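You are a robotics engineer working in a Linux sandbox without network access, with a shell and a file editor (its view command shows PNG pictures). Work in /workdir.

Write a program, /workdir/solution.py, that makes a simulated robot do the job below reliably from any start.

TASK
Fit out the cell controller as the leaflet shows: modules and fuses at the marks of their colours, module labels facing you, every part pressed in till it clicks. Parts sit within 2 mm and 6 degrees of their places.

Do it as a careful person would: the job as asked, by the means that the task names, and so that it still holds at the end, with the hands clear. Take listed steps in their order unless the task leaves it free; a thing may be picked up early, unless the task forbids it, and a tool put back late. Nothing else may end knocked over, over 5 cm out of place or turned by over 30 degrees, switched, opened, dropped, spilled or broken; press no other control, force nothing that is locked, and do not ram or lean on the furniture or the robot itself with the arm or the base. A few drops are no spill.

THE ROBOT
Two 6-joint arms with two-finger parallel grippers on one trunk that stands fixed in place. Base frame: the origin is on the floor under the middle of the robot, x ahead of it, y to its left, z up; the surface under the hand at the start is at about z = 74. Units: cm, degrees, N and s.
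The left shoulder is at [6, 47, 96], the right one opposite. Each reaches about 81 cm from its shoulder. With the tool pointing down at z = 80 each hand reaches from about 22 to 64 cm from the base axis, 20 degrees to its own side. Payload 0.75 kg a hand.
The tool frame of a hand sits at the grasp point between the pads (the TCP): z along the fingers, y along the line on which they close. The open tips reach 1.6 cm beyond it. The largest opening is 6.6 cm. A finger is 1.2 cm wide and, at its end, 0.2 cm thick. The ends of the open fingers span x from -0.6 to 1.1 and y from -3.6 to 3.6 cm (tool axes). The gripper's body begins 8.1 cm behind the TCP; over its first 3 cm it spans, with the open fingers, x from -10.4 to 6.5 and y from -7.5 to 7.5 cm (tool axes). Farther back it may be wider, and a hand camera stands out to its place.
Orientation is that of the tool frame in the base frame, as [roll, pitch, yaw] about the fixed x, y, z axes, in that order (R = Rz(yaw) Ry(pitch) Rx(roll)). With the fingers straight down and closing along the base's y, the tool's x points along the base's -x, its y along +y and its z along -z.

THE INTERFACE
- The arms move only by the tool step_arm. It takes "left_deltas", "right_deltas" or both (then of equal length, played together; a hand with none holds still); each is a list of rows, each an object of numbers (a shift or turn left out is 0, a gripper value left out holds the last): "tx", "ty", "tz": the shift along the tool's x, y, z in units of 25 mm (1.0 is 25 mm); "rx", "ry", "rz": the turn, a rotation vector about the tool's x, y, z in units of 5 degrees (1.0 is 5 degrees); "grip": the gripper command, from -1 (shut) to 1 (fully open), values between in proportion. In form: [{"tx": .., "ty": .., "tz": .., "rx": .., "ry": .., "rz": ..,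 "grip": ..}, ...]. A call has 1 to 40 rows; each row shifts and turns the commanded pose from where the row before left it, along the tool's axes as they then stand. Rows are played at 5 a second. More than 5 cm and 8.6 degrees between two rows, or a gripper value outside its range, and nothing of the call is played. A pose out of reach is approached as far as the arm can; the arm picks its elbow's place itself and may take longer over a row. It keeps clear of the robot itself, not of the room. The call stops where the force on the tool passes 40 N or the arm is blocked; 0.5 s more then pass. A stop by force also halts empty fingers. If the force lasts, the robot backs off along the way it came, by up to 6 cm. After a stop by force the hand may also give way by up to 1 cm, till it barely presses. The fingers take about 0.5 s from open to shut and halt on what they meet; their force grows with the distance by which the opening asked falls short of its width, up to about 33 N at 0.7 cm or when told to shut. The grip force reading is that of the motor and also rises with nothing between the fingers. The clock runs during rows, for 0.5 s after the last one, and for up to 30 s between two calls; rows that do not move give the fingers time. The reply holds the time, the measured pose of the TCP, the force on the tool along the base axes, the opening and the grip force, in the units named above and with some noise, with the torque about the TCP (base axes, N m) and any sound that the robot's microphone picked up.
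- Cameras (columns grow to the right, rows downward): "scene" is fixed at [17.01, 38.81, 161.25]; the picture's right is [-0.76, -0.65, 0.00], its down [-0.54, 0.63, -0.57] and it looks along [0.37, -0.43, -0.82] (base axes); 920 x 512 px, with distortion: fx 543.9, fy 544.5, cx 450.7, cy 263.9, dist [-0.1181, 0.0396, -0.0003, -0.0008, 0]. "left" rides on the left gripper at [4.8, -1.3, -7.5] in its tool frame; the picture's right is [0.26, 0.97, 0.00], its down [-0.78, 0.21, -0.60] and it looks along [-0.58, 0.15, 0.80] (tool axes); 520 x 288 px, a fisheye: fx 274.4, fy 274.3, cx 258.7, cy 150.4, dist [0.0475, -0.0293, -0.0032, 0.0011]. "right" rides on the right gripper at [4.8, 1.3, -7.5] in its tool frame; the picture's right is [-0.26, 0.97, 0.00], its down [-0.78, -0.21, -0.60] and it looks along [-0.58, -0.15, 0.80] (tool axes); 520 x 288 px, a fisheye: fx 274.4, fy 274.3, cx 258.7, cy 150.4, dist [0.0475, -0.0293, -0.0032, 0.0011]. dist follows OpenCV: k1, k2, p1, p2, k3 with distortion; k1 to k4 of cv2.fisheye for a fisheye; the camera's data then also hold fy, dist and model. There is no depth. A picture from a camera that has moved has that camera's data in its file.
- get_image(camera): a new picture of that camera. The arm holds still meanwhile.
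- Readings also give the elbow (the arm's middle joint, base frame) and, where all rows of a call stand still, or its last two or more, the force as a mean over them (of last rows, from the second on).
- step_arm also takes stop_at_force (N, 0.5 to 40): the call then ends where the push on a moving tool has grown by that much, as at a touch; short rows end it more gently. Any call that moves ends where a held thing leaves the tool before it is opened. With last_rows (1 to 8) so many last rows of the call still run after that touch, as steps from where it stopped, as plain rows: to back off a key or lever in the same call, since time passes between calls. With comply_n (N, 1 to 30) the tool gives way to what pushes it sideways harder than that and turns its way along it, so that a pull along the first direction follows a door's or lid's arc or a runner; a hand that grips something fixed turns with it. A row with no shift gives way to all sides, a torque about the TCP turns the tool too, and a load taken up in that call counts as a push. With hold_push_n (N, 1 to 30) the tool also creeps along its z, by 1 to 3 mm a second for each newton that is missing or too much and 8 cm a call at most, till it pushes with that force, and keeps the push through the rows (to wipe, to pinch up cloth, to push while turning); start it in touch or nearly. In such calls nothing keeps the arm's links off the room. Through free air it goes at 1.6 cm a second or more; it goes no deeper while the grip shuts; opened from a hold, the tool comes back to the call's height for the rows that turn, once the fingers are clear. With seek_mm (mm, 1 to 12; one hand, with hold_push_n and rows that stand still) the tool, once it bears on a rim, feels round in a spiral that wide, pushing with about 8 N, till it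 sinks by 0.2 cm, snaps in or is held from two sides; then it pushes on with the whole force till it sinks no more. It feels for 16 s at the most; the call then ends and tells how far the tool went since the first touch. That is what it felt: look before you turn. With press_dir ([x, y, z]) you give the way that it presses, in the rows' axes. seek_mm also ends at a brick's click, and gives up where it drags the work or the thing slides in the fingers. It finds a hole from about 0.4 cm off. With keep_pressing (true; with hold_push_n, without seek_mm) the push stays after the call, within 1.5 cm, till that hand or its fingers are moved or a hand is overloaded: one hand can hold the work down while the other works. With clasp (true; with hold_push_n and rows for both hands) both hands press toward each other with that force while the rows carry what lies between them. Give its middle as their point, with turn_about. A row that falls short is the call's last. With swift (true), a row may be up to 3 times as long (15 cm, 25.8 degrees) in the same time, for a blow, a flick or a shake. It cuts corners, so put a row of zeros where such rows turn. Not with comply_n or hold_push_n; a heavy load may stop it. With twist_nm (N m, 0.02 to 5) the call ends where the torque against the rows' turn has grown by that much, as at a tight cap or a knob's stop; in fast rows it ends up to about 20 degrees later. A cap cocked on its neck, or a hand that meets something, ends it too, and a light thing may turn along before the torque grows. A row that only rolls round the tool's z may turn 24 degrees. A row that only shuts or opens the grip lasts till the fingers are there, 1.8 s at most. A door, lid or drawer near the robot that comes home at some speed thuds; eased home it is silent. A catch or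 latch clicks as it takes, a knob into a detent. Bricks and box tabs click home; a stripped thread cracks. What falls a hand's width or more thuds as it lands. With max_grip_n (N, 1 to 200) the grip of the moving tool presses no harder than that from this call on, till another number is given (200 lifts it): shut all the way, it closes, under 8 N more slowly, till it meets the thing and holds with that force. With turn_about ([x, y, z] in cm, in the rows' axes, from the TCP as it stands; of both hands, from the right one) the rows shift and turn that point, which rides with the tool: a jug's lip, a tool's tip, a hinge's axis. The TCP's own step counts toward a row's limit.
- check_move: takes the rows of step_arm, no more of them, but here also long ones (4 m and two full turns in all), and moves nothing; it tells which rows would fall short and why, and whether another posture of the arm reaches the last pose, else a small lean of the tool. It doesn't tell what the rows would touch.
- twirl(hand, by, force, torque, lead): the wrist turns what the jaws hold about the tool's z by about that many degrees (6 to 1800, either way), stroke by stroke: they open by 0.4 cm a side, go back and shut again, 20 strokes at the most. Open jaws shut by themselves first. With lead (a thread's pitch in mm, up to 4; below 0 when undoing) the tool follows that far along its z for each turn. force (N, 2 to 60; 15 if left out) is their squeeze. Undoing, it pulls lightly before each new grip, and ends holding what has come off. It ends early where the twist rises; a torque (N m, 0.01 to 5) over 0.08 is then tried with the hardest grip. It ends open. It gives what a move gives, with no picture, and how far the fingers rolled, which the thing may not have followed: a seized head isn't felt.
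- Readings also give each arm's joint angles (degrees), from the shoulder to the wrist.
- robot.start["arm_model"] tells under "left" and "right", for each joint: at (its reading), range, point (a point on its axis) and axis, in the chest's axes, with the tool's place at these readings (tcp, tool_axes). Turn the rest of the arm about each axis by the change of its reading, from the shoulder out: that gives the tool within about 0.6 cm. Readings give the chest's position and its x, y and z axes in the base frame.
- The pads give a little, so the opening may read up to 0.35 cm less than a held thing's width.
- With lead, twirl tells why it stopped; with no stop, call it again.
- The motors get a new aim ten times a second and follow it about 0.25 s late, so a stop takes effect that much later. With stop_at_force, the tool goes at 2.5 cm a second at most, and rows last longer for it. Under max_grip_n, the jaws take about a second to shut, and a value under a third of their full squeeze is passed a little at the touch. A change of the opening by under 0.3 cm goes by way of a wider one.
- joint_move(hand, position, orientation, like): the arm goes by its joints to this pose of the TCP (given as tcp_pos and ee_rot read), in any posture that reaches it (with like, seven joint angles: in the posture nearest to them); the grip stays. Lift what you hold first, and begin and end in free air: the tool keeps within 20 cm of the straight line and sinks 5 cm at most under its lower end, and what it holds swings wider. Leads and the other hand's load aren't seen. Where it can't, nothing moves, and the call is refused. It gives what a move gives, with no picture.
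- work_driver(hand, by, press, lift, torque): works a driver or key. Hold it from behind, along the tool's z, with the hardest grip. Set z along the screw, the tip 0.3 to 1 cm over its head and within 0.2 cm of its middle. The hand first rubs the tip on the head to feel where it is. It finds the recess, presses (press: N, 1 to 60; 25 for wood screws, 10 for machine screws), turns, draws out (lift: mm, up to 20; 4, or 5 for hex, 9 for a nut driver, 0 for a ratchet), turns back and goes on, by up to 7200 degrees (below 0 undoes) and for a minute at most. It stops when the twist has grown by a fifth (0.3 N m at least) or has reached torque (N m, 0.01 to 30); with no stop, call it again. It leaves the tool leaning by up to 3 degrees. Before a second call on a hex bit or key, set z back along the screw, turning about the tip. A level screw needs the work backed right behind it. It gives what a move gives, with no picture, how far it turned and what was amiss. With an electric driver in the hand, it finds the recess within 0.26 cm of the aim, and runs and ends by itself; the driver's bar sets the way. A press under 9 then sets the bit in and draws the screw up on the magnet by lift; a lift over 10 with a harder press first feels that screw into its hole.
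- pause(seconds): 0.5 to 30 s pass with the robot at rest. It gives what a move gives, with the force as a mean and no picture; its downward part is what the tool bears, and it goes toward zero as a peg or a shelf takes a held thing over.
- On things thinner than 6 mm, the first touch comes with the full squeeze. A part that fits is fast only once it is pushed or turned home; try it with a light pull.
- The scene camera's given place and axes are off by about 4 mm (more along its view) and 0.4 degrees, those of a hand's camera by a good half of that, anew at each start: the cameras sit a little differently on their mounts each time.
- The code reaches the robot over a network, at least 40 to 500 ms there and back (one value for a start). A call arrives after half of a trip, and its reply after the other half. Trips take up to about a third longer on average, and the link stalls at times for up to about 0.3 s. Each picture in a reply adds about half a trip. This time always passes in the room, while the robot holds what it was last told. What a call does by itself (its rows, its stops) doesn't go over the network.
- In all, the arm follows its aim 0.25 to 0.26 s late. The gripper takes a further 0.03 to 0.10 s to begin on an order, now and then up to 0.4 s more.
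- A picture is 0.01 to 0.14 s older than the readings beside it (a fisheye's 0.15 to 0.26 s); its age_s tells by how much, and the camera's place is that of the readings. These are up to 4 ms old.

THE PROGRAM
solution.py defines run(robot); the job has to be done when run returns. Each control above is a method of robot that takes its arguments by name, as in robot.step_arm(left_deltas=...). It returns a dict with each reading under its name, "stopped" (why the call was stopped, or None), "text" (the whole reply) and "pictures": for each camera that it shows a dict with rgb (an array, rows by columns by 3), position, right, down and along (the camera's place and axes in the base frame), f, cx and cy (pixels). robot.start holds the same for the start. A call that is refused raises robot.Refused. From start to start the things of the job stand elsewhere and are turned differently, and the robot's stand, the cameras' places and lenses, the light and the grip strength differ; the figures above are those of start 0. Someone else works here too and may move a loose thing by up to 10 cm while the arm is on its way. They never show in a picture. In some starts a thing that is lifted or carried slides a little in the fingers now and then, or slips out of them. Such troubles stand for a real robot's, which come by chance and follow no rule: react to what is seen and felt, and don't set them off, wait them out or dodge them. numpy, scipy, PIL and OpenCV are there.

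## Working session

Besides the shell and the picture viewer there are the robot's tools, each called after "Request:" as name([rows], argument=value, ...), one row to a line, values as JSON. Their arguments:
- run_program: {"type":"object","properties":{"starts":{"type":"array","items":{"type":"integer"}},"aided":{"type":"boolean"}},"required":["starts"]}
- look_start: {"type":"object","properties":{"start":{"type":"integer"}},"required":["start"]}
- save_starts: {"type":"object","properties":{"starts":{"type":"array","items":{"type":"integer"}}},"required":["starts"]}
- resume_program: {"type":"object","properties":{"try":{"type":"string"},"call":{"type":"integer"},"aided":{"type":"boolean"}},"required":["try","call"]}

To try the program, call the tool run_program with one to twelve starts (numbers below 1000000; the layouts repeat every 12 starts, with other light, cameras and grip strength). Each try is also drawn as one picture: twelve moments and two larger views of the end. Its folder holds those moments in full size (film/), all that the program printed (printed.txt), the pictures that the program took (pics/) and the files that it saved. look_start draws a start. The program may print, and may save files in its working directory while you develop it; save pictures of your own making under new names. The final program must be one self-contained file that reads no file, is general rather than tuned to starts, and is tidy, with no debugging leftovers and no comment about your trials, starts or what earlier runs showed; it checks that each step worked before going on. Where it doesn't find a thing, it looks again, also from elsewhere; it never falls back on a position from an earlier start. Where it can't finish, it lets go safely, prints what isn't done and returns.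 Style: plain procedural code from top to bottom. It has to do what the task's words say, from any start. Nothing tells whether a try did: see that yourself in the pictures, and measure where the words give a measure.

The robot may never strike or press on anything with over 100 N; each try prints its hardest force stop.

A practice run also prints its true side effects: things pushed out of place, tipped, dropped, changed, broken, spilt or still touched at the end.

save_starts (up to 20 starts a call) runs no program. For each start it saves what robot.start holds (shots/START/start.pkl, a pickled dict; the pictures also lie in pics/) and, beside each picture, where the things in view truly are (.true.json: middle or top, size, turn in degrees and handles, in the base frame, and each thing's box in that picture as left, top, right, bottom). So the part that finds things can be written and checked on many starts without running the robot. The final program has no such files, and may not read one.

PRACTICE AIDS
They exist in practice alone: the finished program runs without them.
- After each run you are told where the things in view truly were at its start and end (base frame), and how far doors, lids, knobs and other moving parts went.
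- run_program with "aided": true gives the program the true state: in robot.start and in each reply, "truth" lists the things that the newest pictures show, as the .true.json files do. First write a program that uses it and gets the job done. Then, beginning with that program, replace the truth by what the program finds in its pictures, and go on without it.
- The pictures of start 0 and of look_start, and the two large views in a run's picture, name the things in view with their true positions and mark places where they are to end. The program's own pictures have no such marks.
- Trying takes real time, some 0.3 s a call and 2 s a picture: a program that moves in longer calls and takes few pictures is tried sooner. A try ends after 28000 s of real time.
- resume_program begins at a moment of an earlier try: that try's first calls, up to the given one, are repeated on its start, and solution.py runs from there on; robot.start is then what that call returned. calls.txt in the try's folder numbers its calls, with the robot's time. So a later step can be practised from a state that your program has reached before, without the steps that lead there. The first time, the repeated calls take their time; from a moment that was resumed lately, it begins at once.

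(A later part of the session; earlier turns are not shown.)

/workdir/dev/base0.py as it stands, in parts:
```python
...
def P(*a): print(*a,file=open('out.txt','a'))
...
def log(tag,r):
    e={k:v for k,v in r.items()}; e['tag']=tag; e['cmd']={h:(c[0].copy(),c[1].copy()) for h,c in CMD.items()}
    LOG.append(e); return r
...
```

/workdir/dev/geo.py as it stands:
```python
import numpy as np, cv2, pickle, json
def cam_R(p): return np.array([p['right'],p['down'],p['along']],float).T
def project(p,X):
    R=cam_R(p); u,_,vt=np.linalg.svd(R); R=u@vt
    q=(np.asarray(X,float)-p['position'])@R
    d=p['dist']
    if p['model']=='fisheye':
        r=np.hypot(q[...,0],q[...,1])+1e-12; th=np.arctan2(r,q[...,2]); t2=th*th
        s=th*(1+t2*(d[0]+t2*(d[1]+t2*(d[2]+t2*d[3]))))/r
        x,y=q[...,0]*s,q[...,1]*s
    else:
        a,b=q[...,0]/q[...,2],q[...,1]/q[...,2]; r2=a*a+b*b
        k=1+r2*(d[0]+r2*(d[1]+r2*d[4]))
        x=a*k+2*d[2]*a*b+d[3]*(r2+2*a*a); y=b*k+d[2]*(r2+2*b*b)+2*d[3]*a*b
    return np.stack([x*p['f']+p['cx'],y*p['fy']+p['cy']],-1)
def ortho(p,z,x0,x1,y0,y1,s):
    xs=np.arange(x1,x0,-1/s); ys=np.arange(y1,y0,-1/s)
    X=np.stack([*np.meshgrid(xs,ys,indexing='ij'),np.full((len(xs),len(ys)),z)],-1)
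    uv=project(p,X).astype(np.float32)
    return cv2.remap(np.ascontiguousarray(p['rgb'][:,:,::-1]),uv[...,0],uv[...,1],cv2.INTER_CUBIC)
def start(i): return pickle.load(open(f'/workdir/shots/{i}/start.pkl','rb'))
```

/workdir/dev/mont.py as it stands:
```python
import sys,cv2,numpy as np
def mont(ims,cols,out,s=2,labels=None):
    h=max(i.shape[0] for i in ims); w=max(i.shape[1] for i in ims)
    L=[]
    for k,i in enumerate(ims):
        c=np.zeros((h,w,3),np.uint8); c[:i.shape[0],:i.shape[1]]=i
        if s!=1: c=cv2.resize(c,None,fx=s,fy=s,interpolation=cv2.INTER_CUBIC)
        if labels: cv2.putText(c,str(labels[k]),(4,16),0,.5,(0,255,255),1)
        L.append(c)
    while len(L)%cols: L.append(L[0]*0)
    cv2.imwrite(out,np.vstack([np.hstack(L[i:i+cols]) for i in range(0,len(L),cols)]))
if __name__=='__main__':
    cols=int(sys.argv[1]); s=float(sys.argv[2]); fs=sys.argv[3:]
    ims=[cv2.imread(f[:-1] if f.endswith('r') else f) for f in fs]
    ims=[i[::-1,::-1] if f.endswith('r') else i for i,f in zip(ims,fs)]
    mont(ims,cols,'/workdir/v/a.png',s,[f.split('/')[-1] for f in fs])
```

View /workdir/v/b.png

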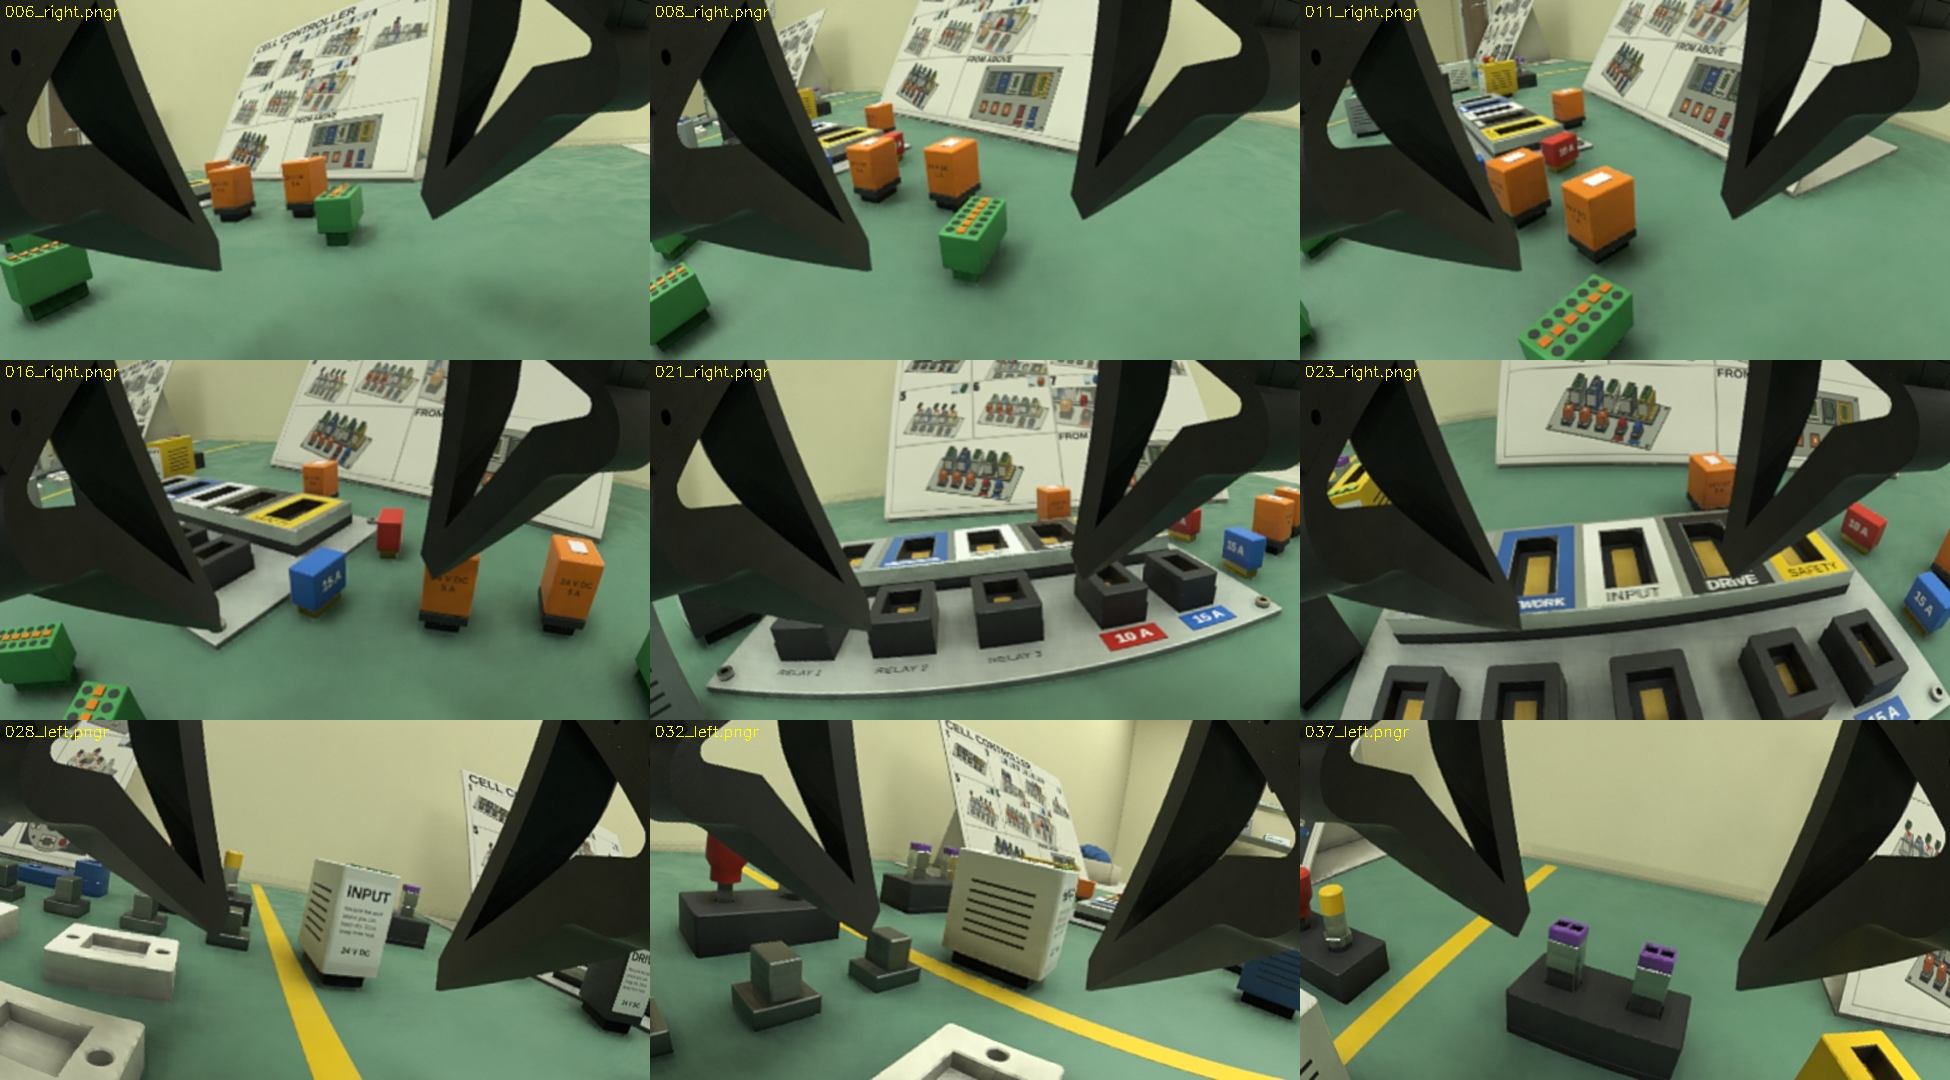

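View /workdir/v/a.png

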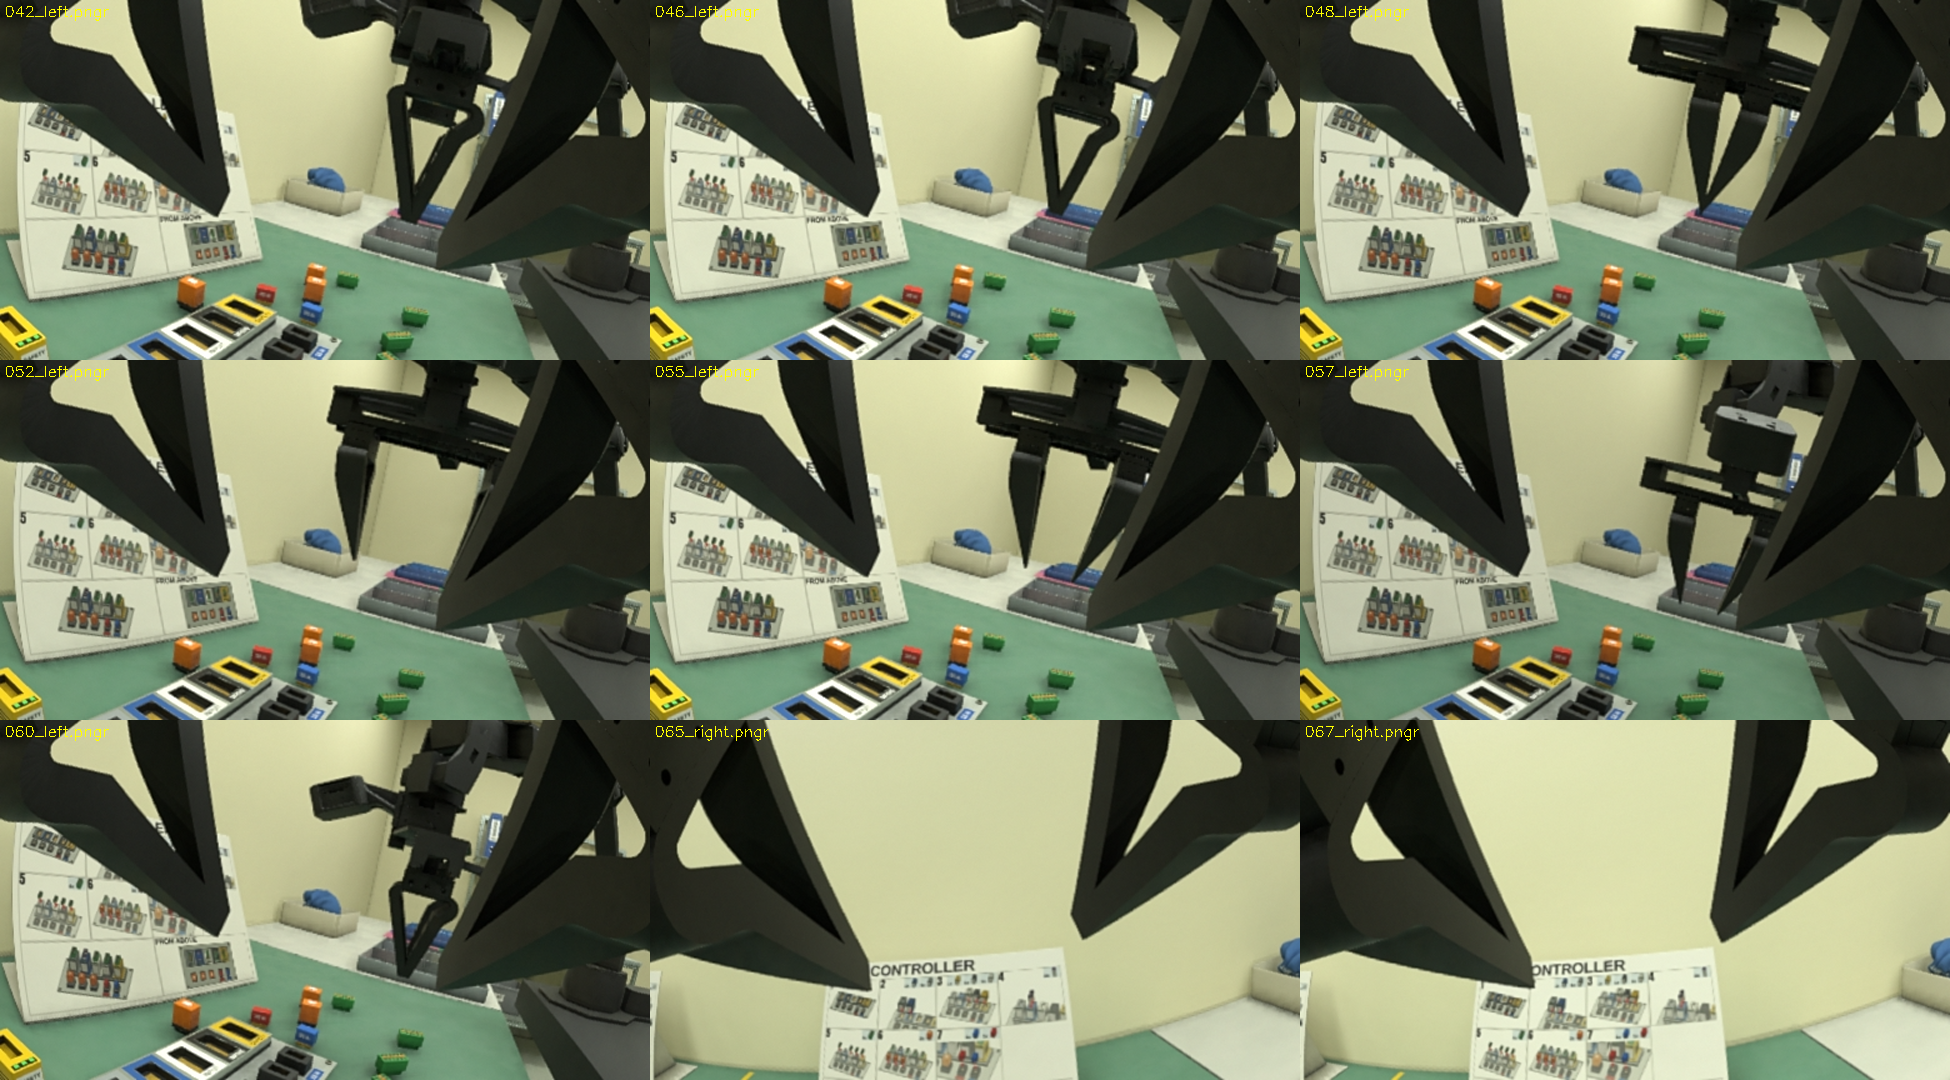

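```bash
cd /workdir/dev; python3 -c "
from geo import *
L=pickle.load(open('../runs/004_start0/log.pkl','rb'))
p=[e for e in L if e['tag']=='snap scene clear'][0]['pictures']['scene']
ims=[]
for z in (74.3,76.0):
    s=30
    im=ortho(p,z,45,65,-22,9,s)
    for x in range(46,65,2):
        cv2.line(im,(0,(65-x)*s),(im.shape[1],(65-x)*s),(0,0,255),1); cv2.putText(im,str(x),(0,(65-x)*s),0,.4,(0,255,255))
    for y in range(-22,9,2):
        cv2.line(im,((9-y)*s,0),((9-y)*s,900),(0,0,255),1); cv2.putText(im,str(y),((9-y)*s,10),0,.4,(0,255,255))
    ims.append(im)
a=np.hstack(ims)
b=[cv2.resize(cv2.imread(f'../runs/{f}')[y:y+160,x:x+310][::r,::r],None,fx=3,fy=3,interpolation=cv2.INTER_CUBIC) for f,x,y,r in (('004_start0/pics/029_right.png',130,40,1),('005_start3/pics/023_right.png',130,0,-1))]
b=np.hstack(b)
cv2.imwrite('../v/a.png',np.vstack([a,b]))
"
```

```text
(no output)
```

View /workdir/v/a.png

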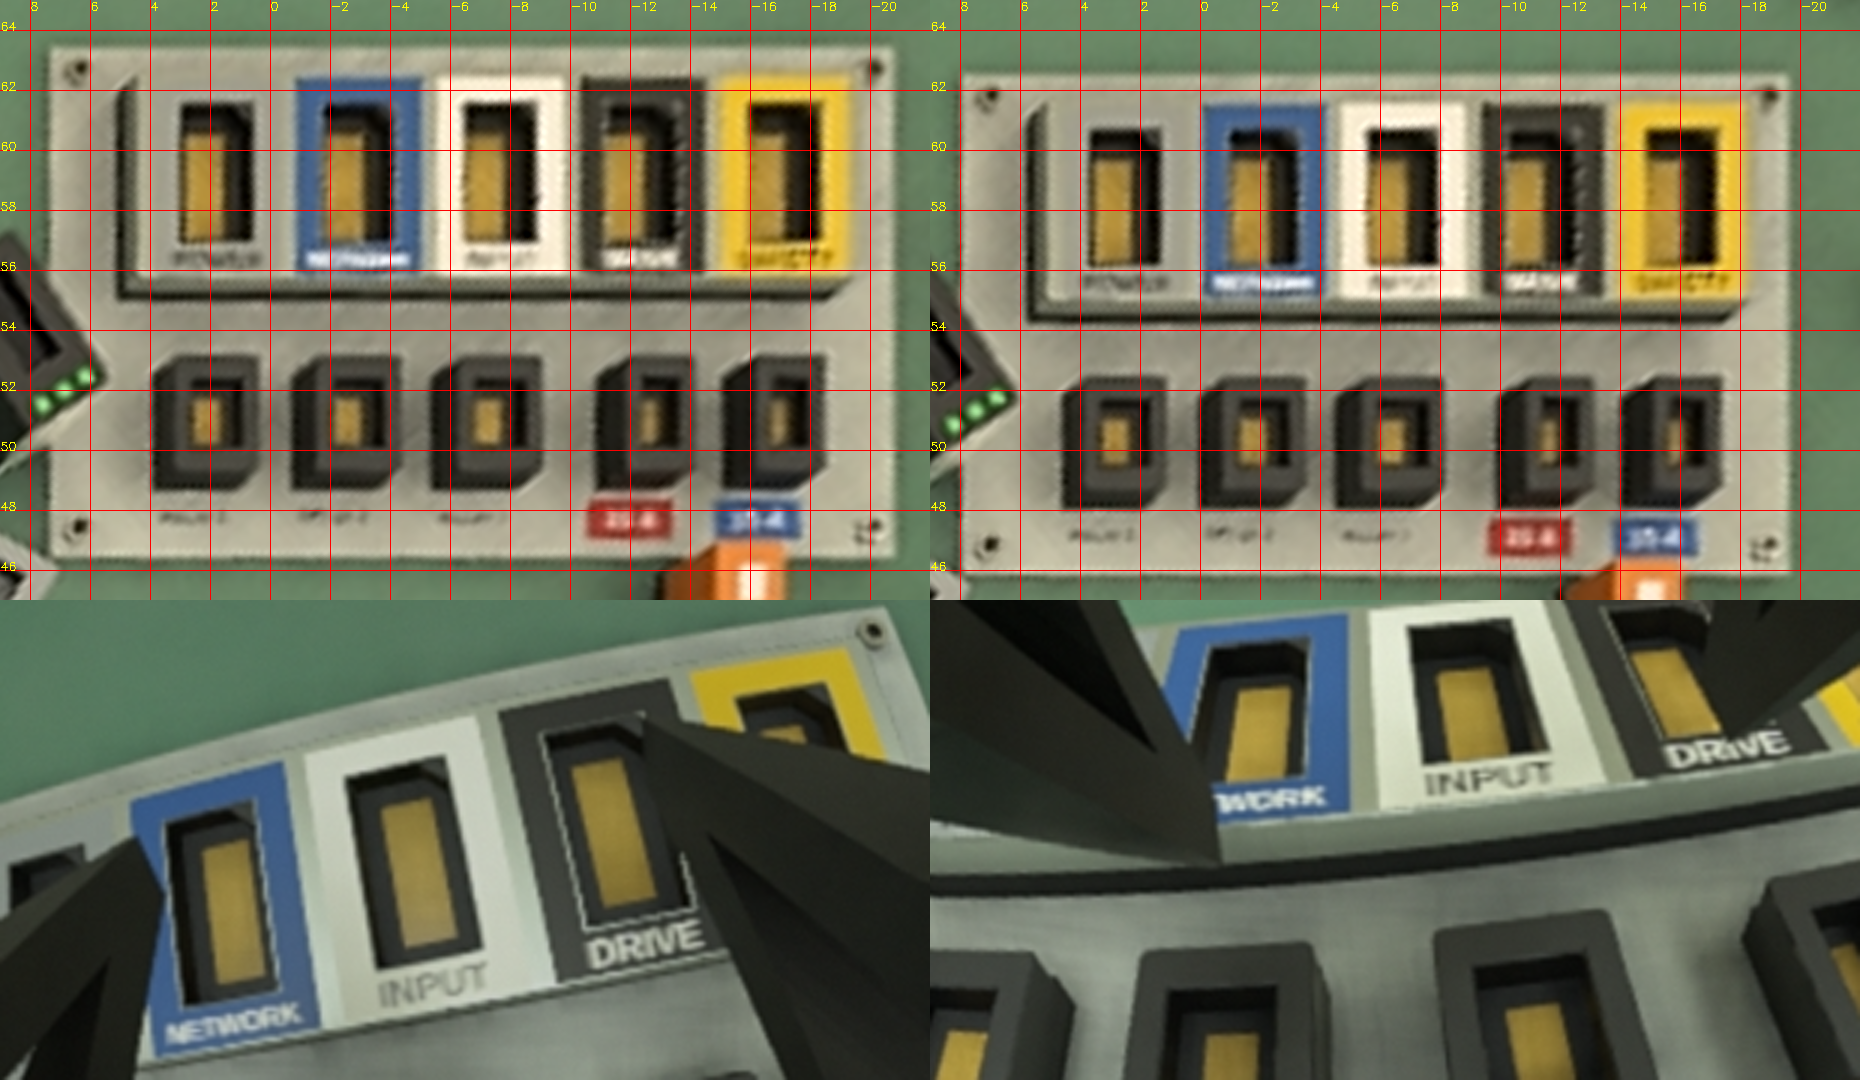

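```bash
cd /workdir/dev; cat > vis0.py <<'EOF'
# development copy of the vision core with parametric models
import numpy as np, cv2
from scipy.spatial.transform import Rotation as Rot
PAINT=dict(mat=(88,125,98),plate=(160,165,150),rail=(150,160,142),black=(55,56,52),pit=(28,30,26),gold=(165,135,50),
 power=(130,136,128),network=(50,92,150),input=(205,210,190),drive=(58,58,54),safety=(200,170,35),red=(165,40,35),blue=(50,100,170),
 orange=(210,120,40),white=(215,215,195),green=(50,125,55),led=(80,210,90),purple=(125,60,155),steel=(105,115,100),dot=(60,70,60))
def pose(p=(0,0,0),R=None):
    T=np.eye(4); T[:3,3]=p
    if R is not None: T[:3,:3]=R
    return T
def Rz(a): return Rot.from_euler('z',a,degrees=True).as_matrix()
def inv(T): return pose(-T[:3,:3].T@T[:3,3],T[:3,:3].T)
def tr(T,X): return X@T[:3,:3].T+T[:3,3]
def block(x,y,lx,ly,z0,z1,paint,k=1.0):
    return [(x-lx/2,y-ly/2,z0,x+lx/2,y+ly/2,z1,*(np.array(PAINT[paint])*k))]
def ring(x,y,lx,ly,z0,z1,paint,holes):
    """block with holes (hx,hy,hlx,hly) in a row along x"""
    out=[];a=x-lx/2;c=PAINT[paint]
    for hx,hy,hl,hw in holes:
        out+=[(a,y-ly/2,z0,hx-hl/2,y+ly/2,z1,*c),(hx-hl/2,y-ly/2,z0,hx+hl/2,hy-hw/2,z1,*c),(hx-hl/2,hy+hw/2,z0,hx+hl/2,y+ly/2,z1,*c)]
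        a=hx+hl/2
    return out+[(a,y-ly/2,z0,x+lx/2,y+ly/2,z1,*c)]
def liner(x,y,lx,ly,z0,z1,paint,k=1.0):
    e=0.004;c=np.array(PAINT[paint])*k
    return [(x-lx/2,y-ly/2,z0-e,x+lx/2,y+ly/2,z0,*c)]+[(x+s*lx/2-e,y-ly/2,z0,x+s*lx/2+e,y+ly/2,z1-e,*c) for s in(-1,1)]+[(x-lx/2,y+s*ly/2-e,z0,x+lx/2,y+s*ly/2+e,z1-e,*c) for s in(-1,1)]
def build(boxes,counts=None,step=0.1):
    B=np.array(boxes,float);lo,hi=B[:,:3],B[:,3:6];P=[];A=[];K=[];C=[];n_i=0;O=[]
    for bi,(l,h) in enumerate(zip(lo,hi)):
        thin=(h-l)<0.03
        for a in range(3):
            b,c=(a+1)%3,(a+2)%3
            for ub in (0,1):
                for uc in (0,1):
                    n=0 if thin[a] or (thin[b] and not ub) or (thin[c] and not uc) or thin[:2].any() and B[bi,6:].sum()<400 else max(1,int((h[a]-l[a]-0.1)/step))
                    if counts is not None: n=counts[n_i]
                    C.append(n);n_i+=1
                    if not n: continue
                    q=np.zeros((n,3));q[:,a]=l[a]+0.05+(h[a]-l[a]-0.1)*(np.arange(n)+.5)/n;q[:,b]=(l,h)[ub][b];q[:,c]=(l,h)[uc][c]
                    P.append(q);A+=[a]*n;K+=list(np.arange(n)-n//2);O+=[n_i]*n
    return dict(lo=lo,hi=hi,rgb=B[:,6:],pts=np.vstack(P),axis=np.array(A),rank=np.array(K),counts=C,edge=np.array(O),min=lo.min(0),max=hi.max(0))
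def cam_pose(p):
    u,_,vt=np.linalg.svd(np.array([p['right'],p['down'],p['along']],float).T)
    return pose(p['position'],u@vt)
def to_px(p,q):
    d=p['dist']
    if p['model']=='fisheye':
        r=np.hypot(q[...,0],q[...,1])+1e-12; th=np.minimum(np.arctan2(r,q[...,2]),1.4); t2=th*th
        s=th*(1+t2*(d[0]+t2*(d[1]+t2*(d[2]+t2*d[3]))))/r
        x,y=q[...,0]*s,q[...,1]*s
    else:
        a,b=q[...,0]/q[...,2],q[...,1]/q[...,2]; r2=a*a+b*b
        k=1+r2*(d[0]+r2*(d[1]+r2*d[4]))
        x=a*k+2*d[2]*a*b+d[3]*(r2+2*a*a); y=b*k+d[2]*(r2+2*b*b)+2*d[3]*a*b
    return np.stack([x*p['f']+p['cx'],y*p['fy']+p['cy']],-1)
def slabs(o,iv,lo,hi):
    a=(lo-o)[None]*iv[:,None];b=(hi-o)[None]*iv[:,None]
    n=np.minimum(a,b);f=np.maximum(a,b)
    t=np.maximum(np.maximum(n[...,0],n[...,1]),n[...,2]);e=np.minimum(np.minimum(f[...,0],f[...,1]),f[...,2])
    return np.where((t<=e)&(t>0),t,np.inf),n
def cast(o,D,things,table=74.0):
    t=np.where(D[:,2]<-1e-3,(table-o[2])/np.minimum(D[:,2],-1e-3),500.)
    rgb=np.tile(np.array(PAINT['mat'],float),(len(D),1));who=np.full(len(D),-1)
    for k,(m,T) in enumerate(things):
        oo=tr(inv(T),o);d=D@T[:3,:3];iv=1/np.where(abs(d)<1e-9,1e-9,d)
        i=np.nonzero(slabs(oo,iv,m['min'][None],m['max'][None])[0][:,0]<t)[0]
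        if not len(i): continue
        tt,n=slabs(oo.astype('f4'),iv[i].astype('f4'),m['lo'].astype('f4'),m['hi'].astype('f4'));b=tt.argmin(1);r=np.arange(len(i));tt=tt[r,b]
        ax=n[r,b].argmax(1);ok=tt<t[i];i,b,ax=i[ok],b[ok],ax[ok]
        up=-np.sign(d[i,ax])*T[2,ax]
        t[i]=tt[ok];rgb[i]=m['rgb'][b]*(0.6+0.4*up)[:,None];who[i]=k
    return t,rgb,who
def samples(p,C,things,k,mask=None,gap=3.0,side=2.2,margin=0):
    m,T=things[k];X=tr(T,m['pts']);q=tr(inv(C),X);dist=np.linalg.norm(q,axis=1)
    tan=T[:3,:3].T[m['axis']];uv=to_px(p,q);du=to_px(p,q+0.1*tan@C[:3,:3])-uv;ln=np.linalg.norm(du,axis=1)+1e-9
    H,W=p['rgb'].shape[:2]
    every=2**np.clip(np.round(np.log2(gap/ln)),0,5).astype(int)
    ok=(m['rank']%every==0)&(q[:,2]>0.3*dist)&(uv>3-margin).all(1)&(uv[:,0]<W-4+margin)&(uv[:,1]<H-4+margin)&(ln>0.025*p['f']/dist)
    if mask is not None and not margin: ok[ok]=mask[uv[ok,1].astype(int),uv[ok,0].astype(int)]==0
    i=np.nonzero(ok)[0];o=C[:3,3];D=(X[i]-o)/dist[i,None]
    seen=cast(o,D,things)[0]>dist[i]-0.03;i,D=i[seen],D[seen]
    a=np.cross(D,tan[i]);a/=np.linalg.norm(a,axis=1)[:,None]*p['f']
    _,rgb,who=cast(o,np.vstack([D+s*a for s in(-side,-0.3,0.3,side)]),things);rgb=rgb.reshape(4,-1,3)
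    n=np.stack([-du[i,1],du[i,0]],1)/ln[i,None]
    n*=np.sign(((to_px(p,(D+a)@C[:3,:3])-uv[i])*n).sum(1))[:,None]
    d=rgb[2]-rgb[1]
    ok=(np.linalg.norm(d,axis=1)>18)&(np.linalg.norm(rgb[0]-rgb[1],axis=1)<14)&(np.linalg.norm(rgb[3]-rgb[2],axis=1)<14)&((who.reshape(4,-1)[1:3]==k).any(0))
    i=i[ok]
    return dict(i=i,X=X[i],uv=uv[i],n=n[ok],d=d[ok],a=rgb[1][ok],b=rgb[2][ok])
def sample_img(img,uv):
    sh=uv.shape[:-1];u=uv.reshape(sh[0],-1,2).astype(np.float32)
    return cv2.remap(img,u[...,0],u[...,1],cv2.INTER_LINEAR,borderMode=cv2.BORDER_CONSTANT).reshape(*sh,-1)
def match(img,s,reach):
    st=np.arange(-reach-1,reach+1.01,0.5)
    v=sample_img(img,s['uv'][:,None]+st[None,:,None]*s['n'][:,None])
    g=v[:,3:]+v[:,2:-1]-v[:,1:-2]-v[:,:-3];st=(st[3:]+st[:-3])/2
    dn=s['d']/np.linalg.norm(s['d'],axis=1)[:,None]
    r=(g*dn[:,None]).sum(2);cos=r/(np.linalg.norm(g,axis=2)+1e-6)
    pk=(r[:,1:-1]>=r[:,:-2])&(r[:,1:-1]>r[:,2:])&(r[:,1:-1]>6)&(cos[:,1:-1]>0.5)
    sc=np.where(pk,np.sqrt(np.maximum(r[:,1:-1],0))*cos[:,1:-1]**2/(1+(st[1:-1]/(0.7*reach))**2),0)
    j=sc.argmax(1)+1;k=np.arange(len(j));a,b,c=r[k,j-1],r[k,j],r[k,j+1]
    off=st[j]+0.25*np.clip((a-c)/np.minimum(a-2*b+c,-1e-6),-1,1)
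    return off,np.where(sc.max(1)>0,np.minimum(b/30,1),0)
def move(T,x,about):
    R=Rot.from_rotvec(x[3:]).as_matrix()
    return pose(about+x[:3]-R@about,R)@T
def jac(p,C,X,n,about):
    q=tr(inv(C),X);u=to_px(p,q)
    g=np.stack([((to_px(p,q+0.001*e)-u)*n).sum(1)/0.001 for e in C[:3,:3]],1)
    return np.hstack([g,np.cross(X-about,g)])
def coarse(p,img,C,things,ks,reach,rolls,mask):
    im=cv2.GaussianBlur(img,(0,0),max(1.2,reach/18));gx=cv2.Sobel(im,-1,1,0)/8;gy=cv2.Sobel(im,-1,0,1)/8
    G=np.dstack([gx,gy]);G/=np.sqrt((G*G).sum(2)+9)[...,None]
    if mask is not None: G[mask>0]=0
    G=np.pad(G,((1,1),(1,1),(0,0)));H,W=G.shape[:2]
    S=[samples(p,C,things,k,gap=8,side=1.0,margin=reach) for k in ks]
    X,n,d=(np.concatenate([s[f] for s in S]) for f in('X','n','d'));d=d/np.linalg.norm(d,axis=1)[:,None]
    E=np.hstack([d*n[:,:1],d*n[:,1:]]).astype('f4');q=tr(inv(C),X);best=(-1e9,C)
    st=np.linspace(-reach,reach,25)/p['f']
    for roll in rolls:
        q1=q@Rz(roll).T;u=to_px(p,q1);ux=(to_px(p,q1+1e-3*np.cross([1,0,0],q1))-u)*1e3;uy=(to_px(p,q1+1e-3*np.cross([0,1,0],q1))-u)*1e3
        uv=np.rint(u+1+st[:,None,None,None]*ux+st[None,:,None,None]*uy).astype(int)
        sc=np.einsum('abnc,nc->ab',G[np.clip(uv[...,1],0,H-1),np.clip(uv[...,0],0,W-1)],E)
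        a,b=np.unravel_index(sc.argmax(),sc.shape)
        if sc[a,b]>best[0]: best=(sc[a,b],C@pose(R=(Rot.from_rotvec([st[a],st[b],0]).as_matrix()@Rz(roll)).T))
    return best[1]
def draw(p,C,things,mask=None,s=2,ks=None,img=None):
    im=cv2.resize(np.ascontiguousarray(p['rgb'][:,:,::-1]),None,fx=s,fy=s,interpolation=cv2.INTER_CUBIC)
    for k in (range(len(things)) if ks is None else ks):
        for u in samples(p,C,things,k,mask,side=0.4)['uv']:
            cv2.circle(im,tuple(np.rint((u+.5)*s-.5).astype(int)),1 if s>2 else 0,(255,0,255),-1)
    return im
EOF
python3 - <<'EOF'
import pickle,cv2,numpy as np,sys
sys.path.insert(0,'/workdir/dev')
from mont import mont
L=pickle.load(open('/workdir/runs/005_start3/log.pkl','rb'))
ims=[]
for e in [e for e in L if 'fing' in e['tag']][0:9:2]:
    im=e['pictures']['right']['rgb'][:,:,::-1].copy()
    im=(255*(im/255.)**0.6).astype(np.uint8)
    im=cv2.resize(im,None,fx=1.8,fy=1.8,interpolation=cv2.INTER_CUBIC)
    for x in range(0,520,50): cv2.line(im,(int(x*1.8),0),(int(x*1.8),600),(0,0,255),1); cv2.putText(im,str(x),(int(x*1.8),30),0,.4,(255,0,0))
    for y in range(0,288,50): cv2.line(im,(0,int(y*1.8)),(1000,int(y*1.8)),(0,0,255),1); cv2.putText(im,str(y),(0,int(y*1.8)),0,.4,(255,0,0))
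    ims.append(im)
mont([ims[0],ims[2],ims[3],ims[4]],2,'/workdir/v/a.png',1)
print([k for k in e])
EOF
```

```text
['stopped', 'text', 'taken', 'truth', 'pictures', 'tag', 'cmd']
```

View /workdir/v/a.png

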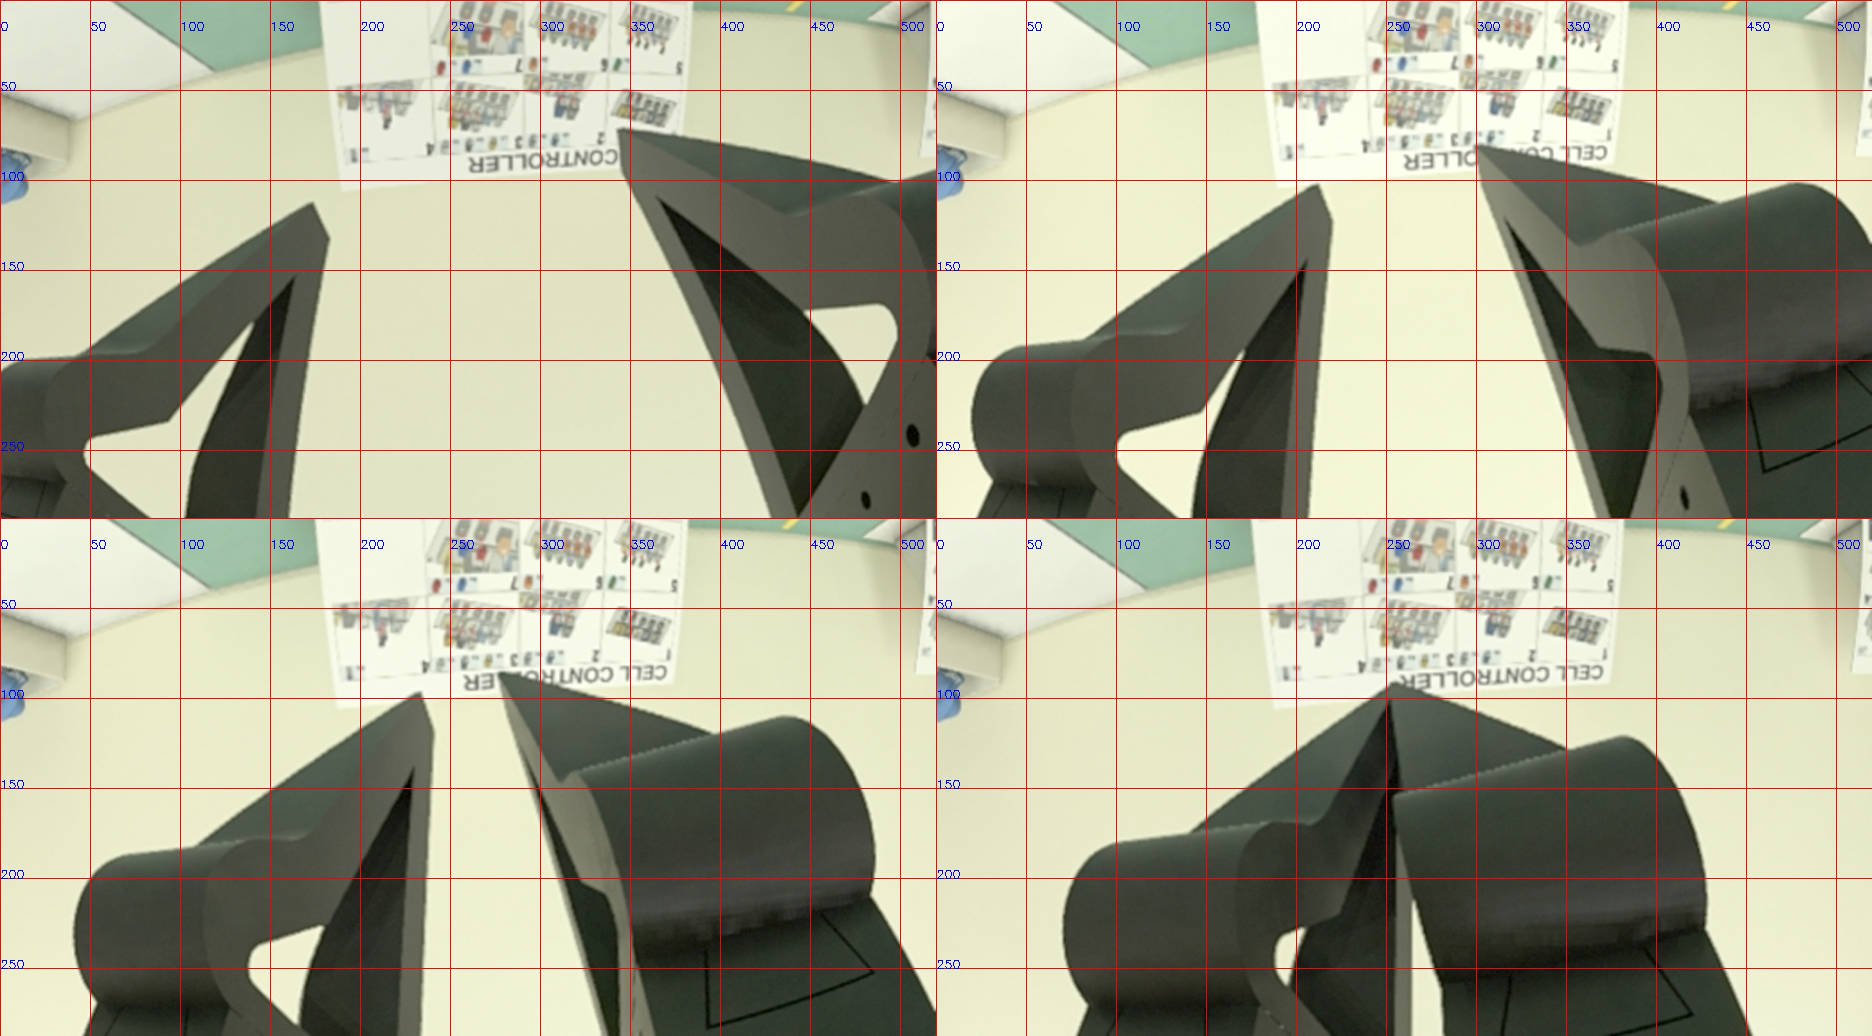

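```bash
cd /workdir/dev; cat > ba.py <<'EOF'
from vis0 import *
import pickle
PP=dict(pl=17,pw=28,pz=0.3,rx=3.5,rl=6.8,rw=23.4,rz=2.0,rz0=1.1,fx=3.55,fl=6.4,fw=4.2,hx=3.6,hl=4.6,hw=2.3,hz=1.1,gl=3.4,gw=1.2,pitch=4.6,
  sx=-4.3,sl=3.6,sw=2.8,sz=2.0,shl=2.2,shw=1.6,shz=1.1,sy0=9.2,sy1=4.6,sy2=0,sy3=-5.2,sy4=-9.6,fsx=-4.3,fsl=3.6,fsw=2.4,fsz=2.0,fhl=2.2,fhw=1.2,fhz=1.1,
  sgl=1.3,sgw=0.8,fgl=1.3,fgw=0.5,mx=-7.2,ml=1.3,mw=2.9,my3=-5.2,my4=-9.6,px=0)
MODS=['power','network','input','drive','safety']
def plate(a):
    globals().update(a)
    B=block(px,0,pl,pw,0,pz,'plate')+block(rx,0,rl-0.1,rw-0.1,pz,rz0,'pit',1.3)
    for i,n in enumerate(MODS):
        y=(2-i)*pitch;y0=y-pitch/2 if i<4 else -rw/2;y1=y+pitch/2 if i else rw/2
        B+=ring(rx,(y0+y1)/2,rl,y1-y0,rz0,rz-0.02,'rail',[(hx,y,hl,hw)])+ring(fx,y,fl,fw,rz-0.02,rz,n,[(hx,y,hl,hw)])
        B+=liner(hx,y,hl,hw,hz+0.1,rz,'pit',1.4)+block(hx,y,gl,gw,hz+.1,hz+0.12,'gold')
    for y in (sy0,sy1,sy2):
        B+=ring(sx,y,sl,sw,pz,sz,'black',[(sx,y,shl,shw)])+liner(sx,y,shl,shw,shz,sz,'pit')+block(sx,y,sgl,sgw,shz,shz+.02,'gold')
    for y,m,c in ((sy3,my3,'red'),(sy4,my4,'blue')):
        B+=ring(fsx,y,fsl,fsw,pz,fsz,'black',[(fsx,y,fhl,fhw)])+liner(fsx,y,fhl,fhw,fhz,fsz,'pit')+block(fsx,y,fgl,fgw,fhz,fhz+.02,'gold')+block(mx,m,ml,mw,pz,pz+.02,c)
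    return B
def load(run):
    L=pickle.load(open(f'/workdir/runs/{run}/log.pkl','rb'));V=[];last=None
    for e in L:
        if 'left_tcp_pos' in e: last=e
        if e['tag'].startswith('snap'):
            for c,p in e['pictures'].items(): V.append(dict(run=run,cam=c,p=p,rd=last,tag=e['tag'],truth=e.get('truth'),C=cam_pose(p)))
    for c in('left','right'):
        ims=[v['p']['rgb'].max(2) for v in V if v['cam']==c and v['rd'][c+'_opening']>6.4]
        if not ims: continue
        m=(np.percentile(ims,85,axis=0)<85).astype(np.uint8);m=cv2.dilate(cv2.morphologyEx(m,cv2.MORPH_OPEN,np.ones((3,3))),np.ones((7,7)))
        for v in V:
            if v['cam']==c: v['mask']=m
    for v in V: v.setdefault('mask',None); v['img']=cv2.GaussianBlur(v['p']['rgb'].astype('f4'),(0,0),0.6)
    return V,L
def fit_cam(v,things,ks,reaches=(8,5,3,2,2),C=None):
    p=v['p'];C=v['C'] if C is None else C;C0=C
    for reach in reaches:
        S=[samples(p,C,things,k,v['mask']) for k in ks];s={f:np.concatenate([x[f] for x in S]) for f in S[0]}
        if len(s['X'])<20: return C,0,9
        off,w=match(v['img'],s,reach);tgt=s['uv']+off[:,None]*s['n']
        for it in range(4):
            r=((tgt-to_px(p,tr(inv(C),s['X'])))*s['n']).sum(1);J=-jac(p,C,s['X'],s['n'],C[:3,3])
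            ww=w/(1+(r/(0.25*reach))**2)
            x=np.linalg.solve((J.T*ww)@J+np.diag([2,2,2,500,500,500.]),(J.T*ww)@r);C=move(C,x,C[:3,3])
    return C,int(((abs(r)<1)&(w>0)).sum()),((abs(r)<1)&(w>0)).mean()
EOF
cat > t1.py <<'EOF'
from ba import *
from mont import mont
import time
m=build(plate(PP));print(len(m['lo']),len(m['pts']))
out={}
for run,c in (('004_start0',(54.9,-6.7)),('004_start5',(56.8,-5.6)),('004_start9',(54.9,-6.0))):
    V,L=load(run);T=pose([*c,74]);things=[(m,T)]
    v=V[0];C=coarse(v['p'],v['img'],v['C'],things,[0],12,[0],None);C,n,f=fit_cam(v,things,[0],C=C)
    D=v['C']@inv(C)@T;print(run,'scene',n,f,D[:3,3].round(2),np.degrees(Rot.from_matrix(D[:3,:3]).as_rotvec()).round(2))
    for v in V[1:]:
        if v['cam']=='scene': continue
        t=time.time();v['n']=0;v['f']=0
        if len(samples(v['p'],v['C'],things,0,v['mask'])['X'])<100: continue
        C=coarse(v['p'],v['img'],v['C'],things,[0],40,[-6,-3,0,3,6],v['mask']);t1=time.time()
        v['F'],v['n'],v['f']=fit_cam(v,things,[0],C=C)
        if run.endswith('0'): print(v['cam'],v['n'],round(v['f'],2),(v['F']-v['C'])[:3,3].round(2),np.degrees(Rot.from_matrix(v['F'][:3,:3]@v['C'][:3,:3].T).as_rotvec()).round(1),round(t1-t,2),round(time.time()-t1,2))
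    out[run]=(V,T)
    if run.endswith('0'): mont([draw(v['p'],v['F'],things,v['mask']) for v in V if v.get('n',0)>0][0:16:4],2,'../v/a.png',1)
pickle.dump(out,open('ba1.pkl','wb'))
EOF
python3 t1.py
```

```text
124 15200
004_start0 scene 289 0.9352750809061489 [54.62 -6.44 74.54] [ 0.18 -0.12  0.12]
right 866 0.79 [ 0.09 -1.23  0.25] [0.9 2.2 0.9] 0.14 0.29
right 809 0.86 [ 0.05 -1.    0.14] [0.3 2.4 1.4] 0.14 0.24
right 1416 0.75 [-0.39 -1.15 -0.16] [0.  1.2 0.7] 0.17 0.4
right 1100 0.72 [-0.03 -1.19 -0.04] [-0.4  2.1  0.5] 0.18 0.37
right 1154 0.65 [-0.43 -1.26 -0.02] [0.3 0.4 0.6] 0.18 0.34
right 976 0.74 [-0.42 -1.05 -0.3 ] [-0.7  2.3  0.5] 0.13 0.27
right 827 0.89 [-0.76 -1.1  -0.55] [-0.9  1.2  0.1] 0.12 0.27
right 677 0.78 [-0.05 -1.16  0.05] [-1.2  1.8 -0.5] 0.12 0.23
right 687 0.63 [-0.52 -1.13  0.06] [1.6 0.8 0.8] 0.12 0.22
right 1329 0.72 [ 0.35 -1.21  0.26] [0.7 2.8 0.7] 0.18 0.39
right 913 0.73 [ 0.46 -1.1   0.  ] [-0.   4.   1.3] 0.13 0.31
right 1095 0.73 [-0.26 -1.34  0.51] [ 0.7 -0.6 -0.3] 0.14 0.32
right 626 0.88 [ 0.33 -0.95  0.57] [0.3 1.7 1. ] 0.12 0.21
right 481 0.75 [-0.33 -0.97  0.26] [1.6 1.6 1.9] 0.09 0.14
right 582 0.88 [-0.56 -1.04 -0.33] [-0.4  0.1  0.5] 0.1 0.2
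right 715 0.73 [ 0.22 -1.42  0.14] [0.  2.7 0.7] 0.13 0.26
right 844 0.63 [ 0.31 -1.14  0.13] [1.  2.5 0.8] 0.17 0.33
right 706 0.73 [-0.83 -1.06 -0.12] [ 0.1  1.1 -0.2] 0.13 0.25
right 345 0.85 [-0.5  -1.8   0.51] [-0.9  1.4 -1.1] 0.07 0.11
right 491 0.71 [ 0.34 -1.21 -0.63] [1.4 1.8 0.5] 0.09 0.15
right 222 0.83 [-0.94 -1.54 -0.72] [ 2.2 -0.7 -0. ] 0.06 0.06
right 247 0.63 [0.47 1.1  0.32] [-7.4  3.4  0.2] 0.06 0.07
right 748 0.78 [-0.37 -1.42 -0.09] [-1.1  2.2 -0.8] 0.11 0.23
right 863 0.81 [ 0.34 -1.26  0.25] [1.  2.9 0.9] 0.12 0.27
left 594 0.81 [-0.27 -0.66  0.21] [-1.9  1.5  1.6] 0.1 0.21
left 780 0.88 [-0.34 -0.64 -0.06] [-2.2  1.4  1.3] 0.12 0.25
left 1110 0.76 [-0.34 -0.52 -0.15] [-2.3  1.4  1.3] 0.15 0.33
left 918 0.78 [-0.19 -0.38 -0.31] [-2.6  1.6  1.1] 0.13 0.27
left 1266 0.68 [-0.48 -0.56 -0.11] [-2.1  1.4  1.5] 0.2 0.39
left 924 0.84 [-0.51 -0.5  -0.42] [-2.2  0.7  1.2] 0.12 0.28
left 733 0.87 [-0.62 -0.54 -0.5 ] [-2.2  0.8  1.1] 0.11 0.25
left 638 0.82 [-0.35 -0.48 -0.18] [-2.   2.   1.2] 0.11 0.21
left 883 0.76 [-0.7  -0.59  0.04] [-1.7  0.7  2. ] 0.12 0.26
left 640 0.75 [ 0.07 -0.49 -0.02] [-2.2  2.2  1.5] 0.11 0.23
left 399 0.73 [ 0.4  -0.42 -0.52] [-2.7  2.3 -0.1] 0.07 0.11
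left 542 0.8 [-0.25 -0.45 -0.17] [-2.3  0.8  1.6] 0.09 0.22
left 790 0.9 [-0.07 -0.5   0.08] [-2.4  2.   1.1] 0.12 0.26
left 881 0.82 [-0.98 -0.8  -0.11] [-1.5 -0.   1.9] 0.14 0.26
left 717 0.81 [-0.35 -0.69  0.01] [-1.9  2.   1.1] 0.13 0.24
left 837 0.8 [-0.16 -0.6  -0.08] [-2.1  1.8  0.9] 0.13 0.27
left 356 0.72 [-0.28 -0.58 -0.6 ] [-2.7  0.7  1.5] 0.09 0.13
left 255 0.75 [-0.62 -0.74 -0.59] [-2.2  0.1  2. ] 0.08 0.11
left 257 0.84 [-0.37 -0.59 -0.69] [-2.2  1.2  1.8] 0.07 0.14
left 127 0.77 [-0.86 -0.93  0.49] [-1.   0.9  2.7] 0.05 0.06
left 98 0.72 [-1.93 -1.19 -2.49] [-5.2 -3.5  7.6] 0.04 0.04
left 107 0.77 [ 1.43 -1.56 -3.96] [-7.3  3.8 -2.8] 0.05 0.04
left 693 0.86 [-0.29 -0.43 -0.55] [-2.2  1.1  1.3] 0.11 0.25
left 540 0.81 [ 0.12 -0.56  0.26] [-2.   2.2  1.6] 0.11 0.19
004_start5 scene 286 0.8562874251497006 [56.66 -6.54 74.68] [-0.51 -0.69  0.3 ]
004_start9 scene 79 0.1305785123966942 [55.01 -8.2  74.88] [-1.14 -3.1  -1.9 ]
```

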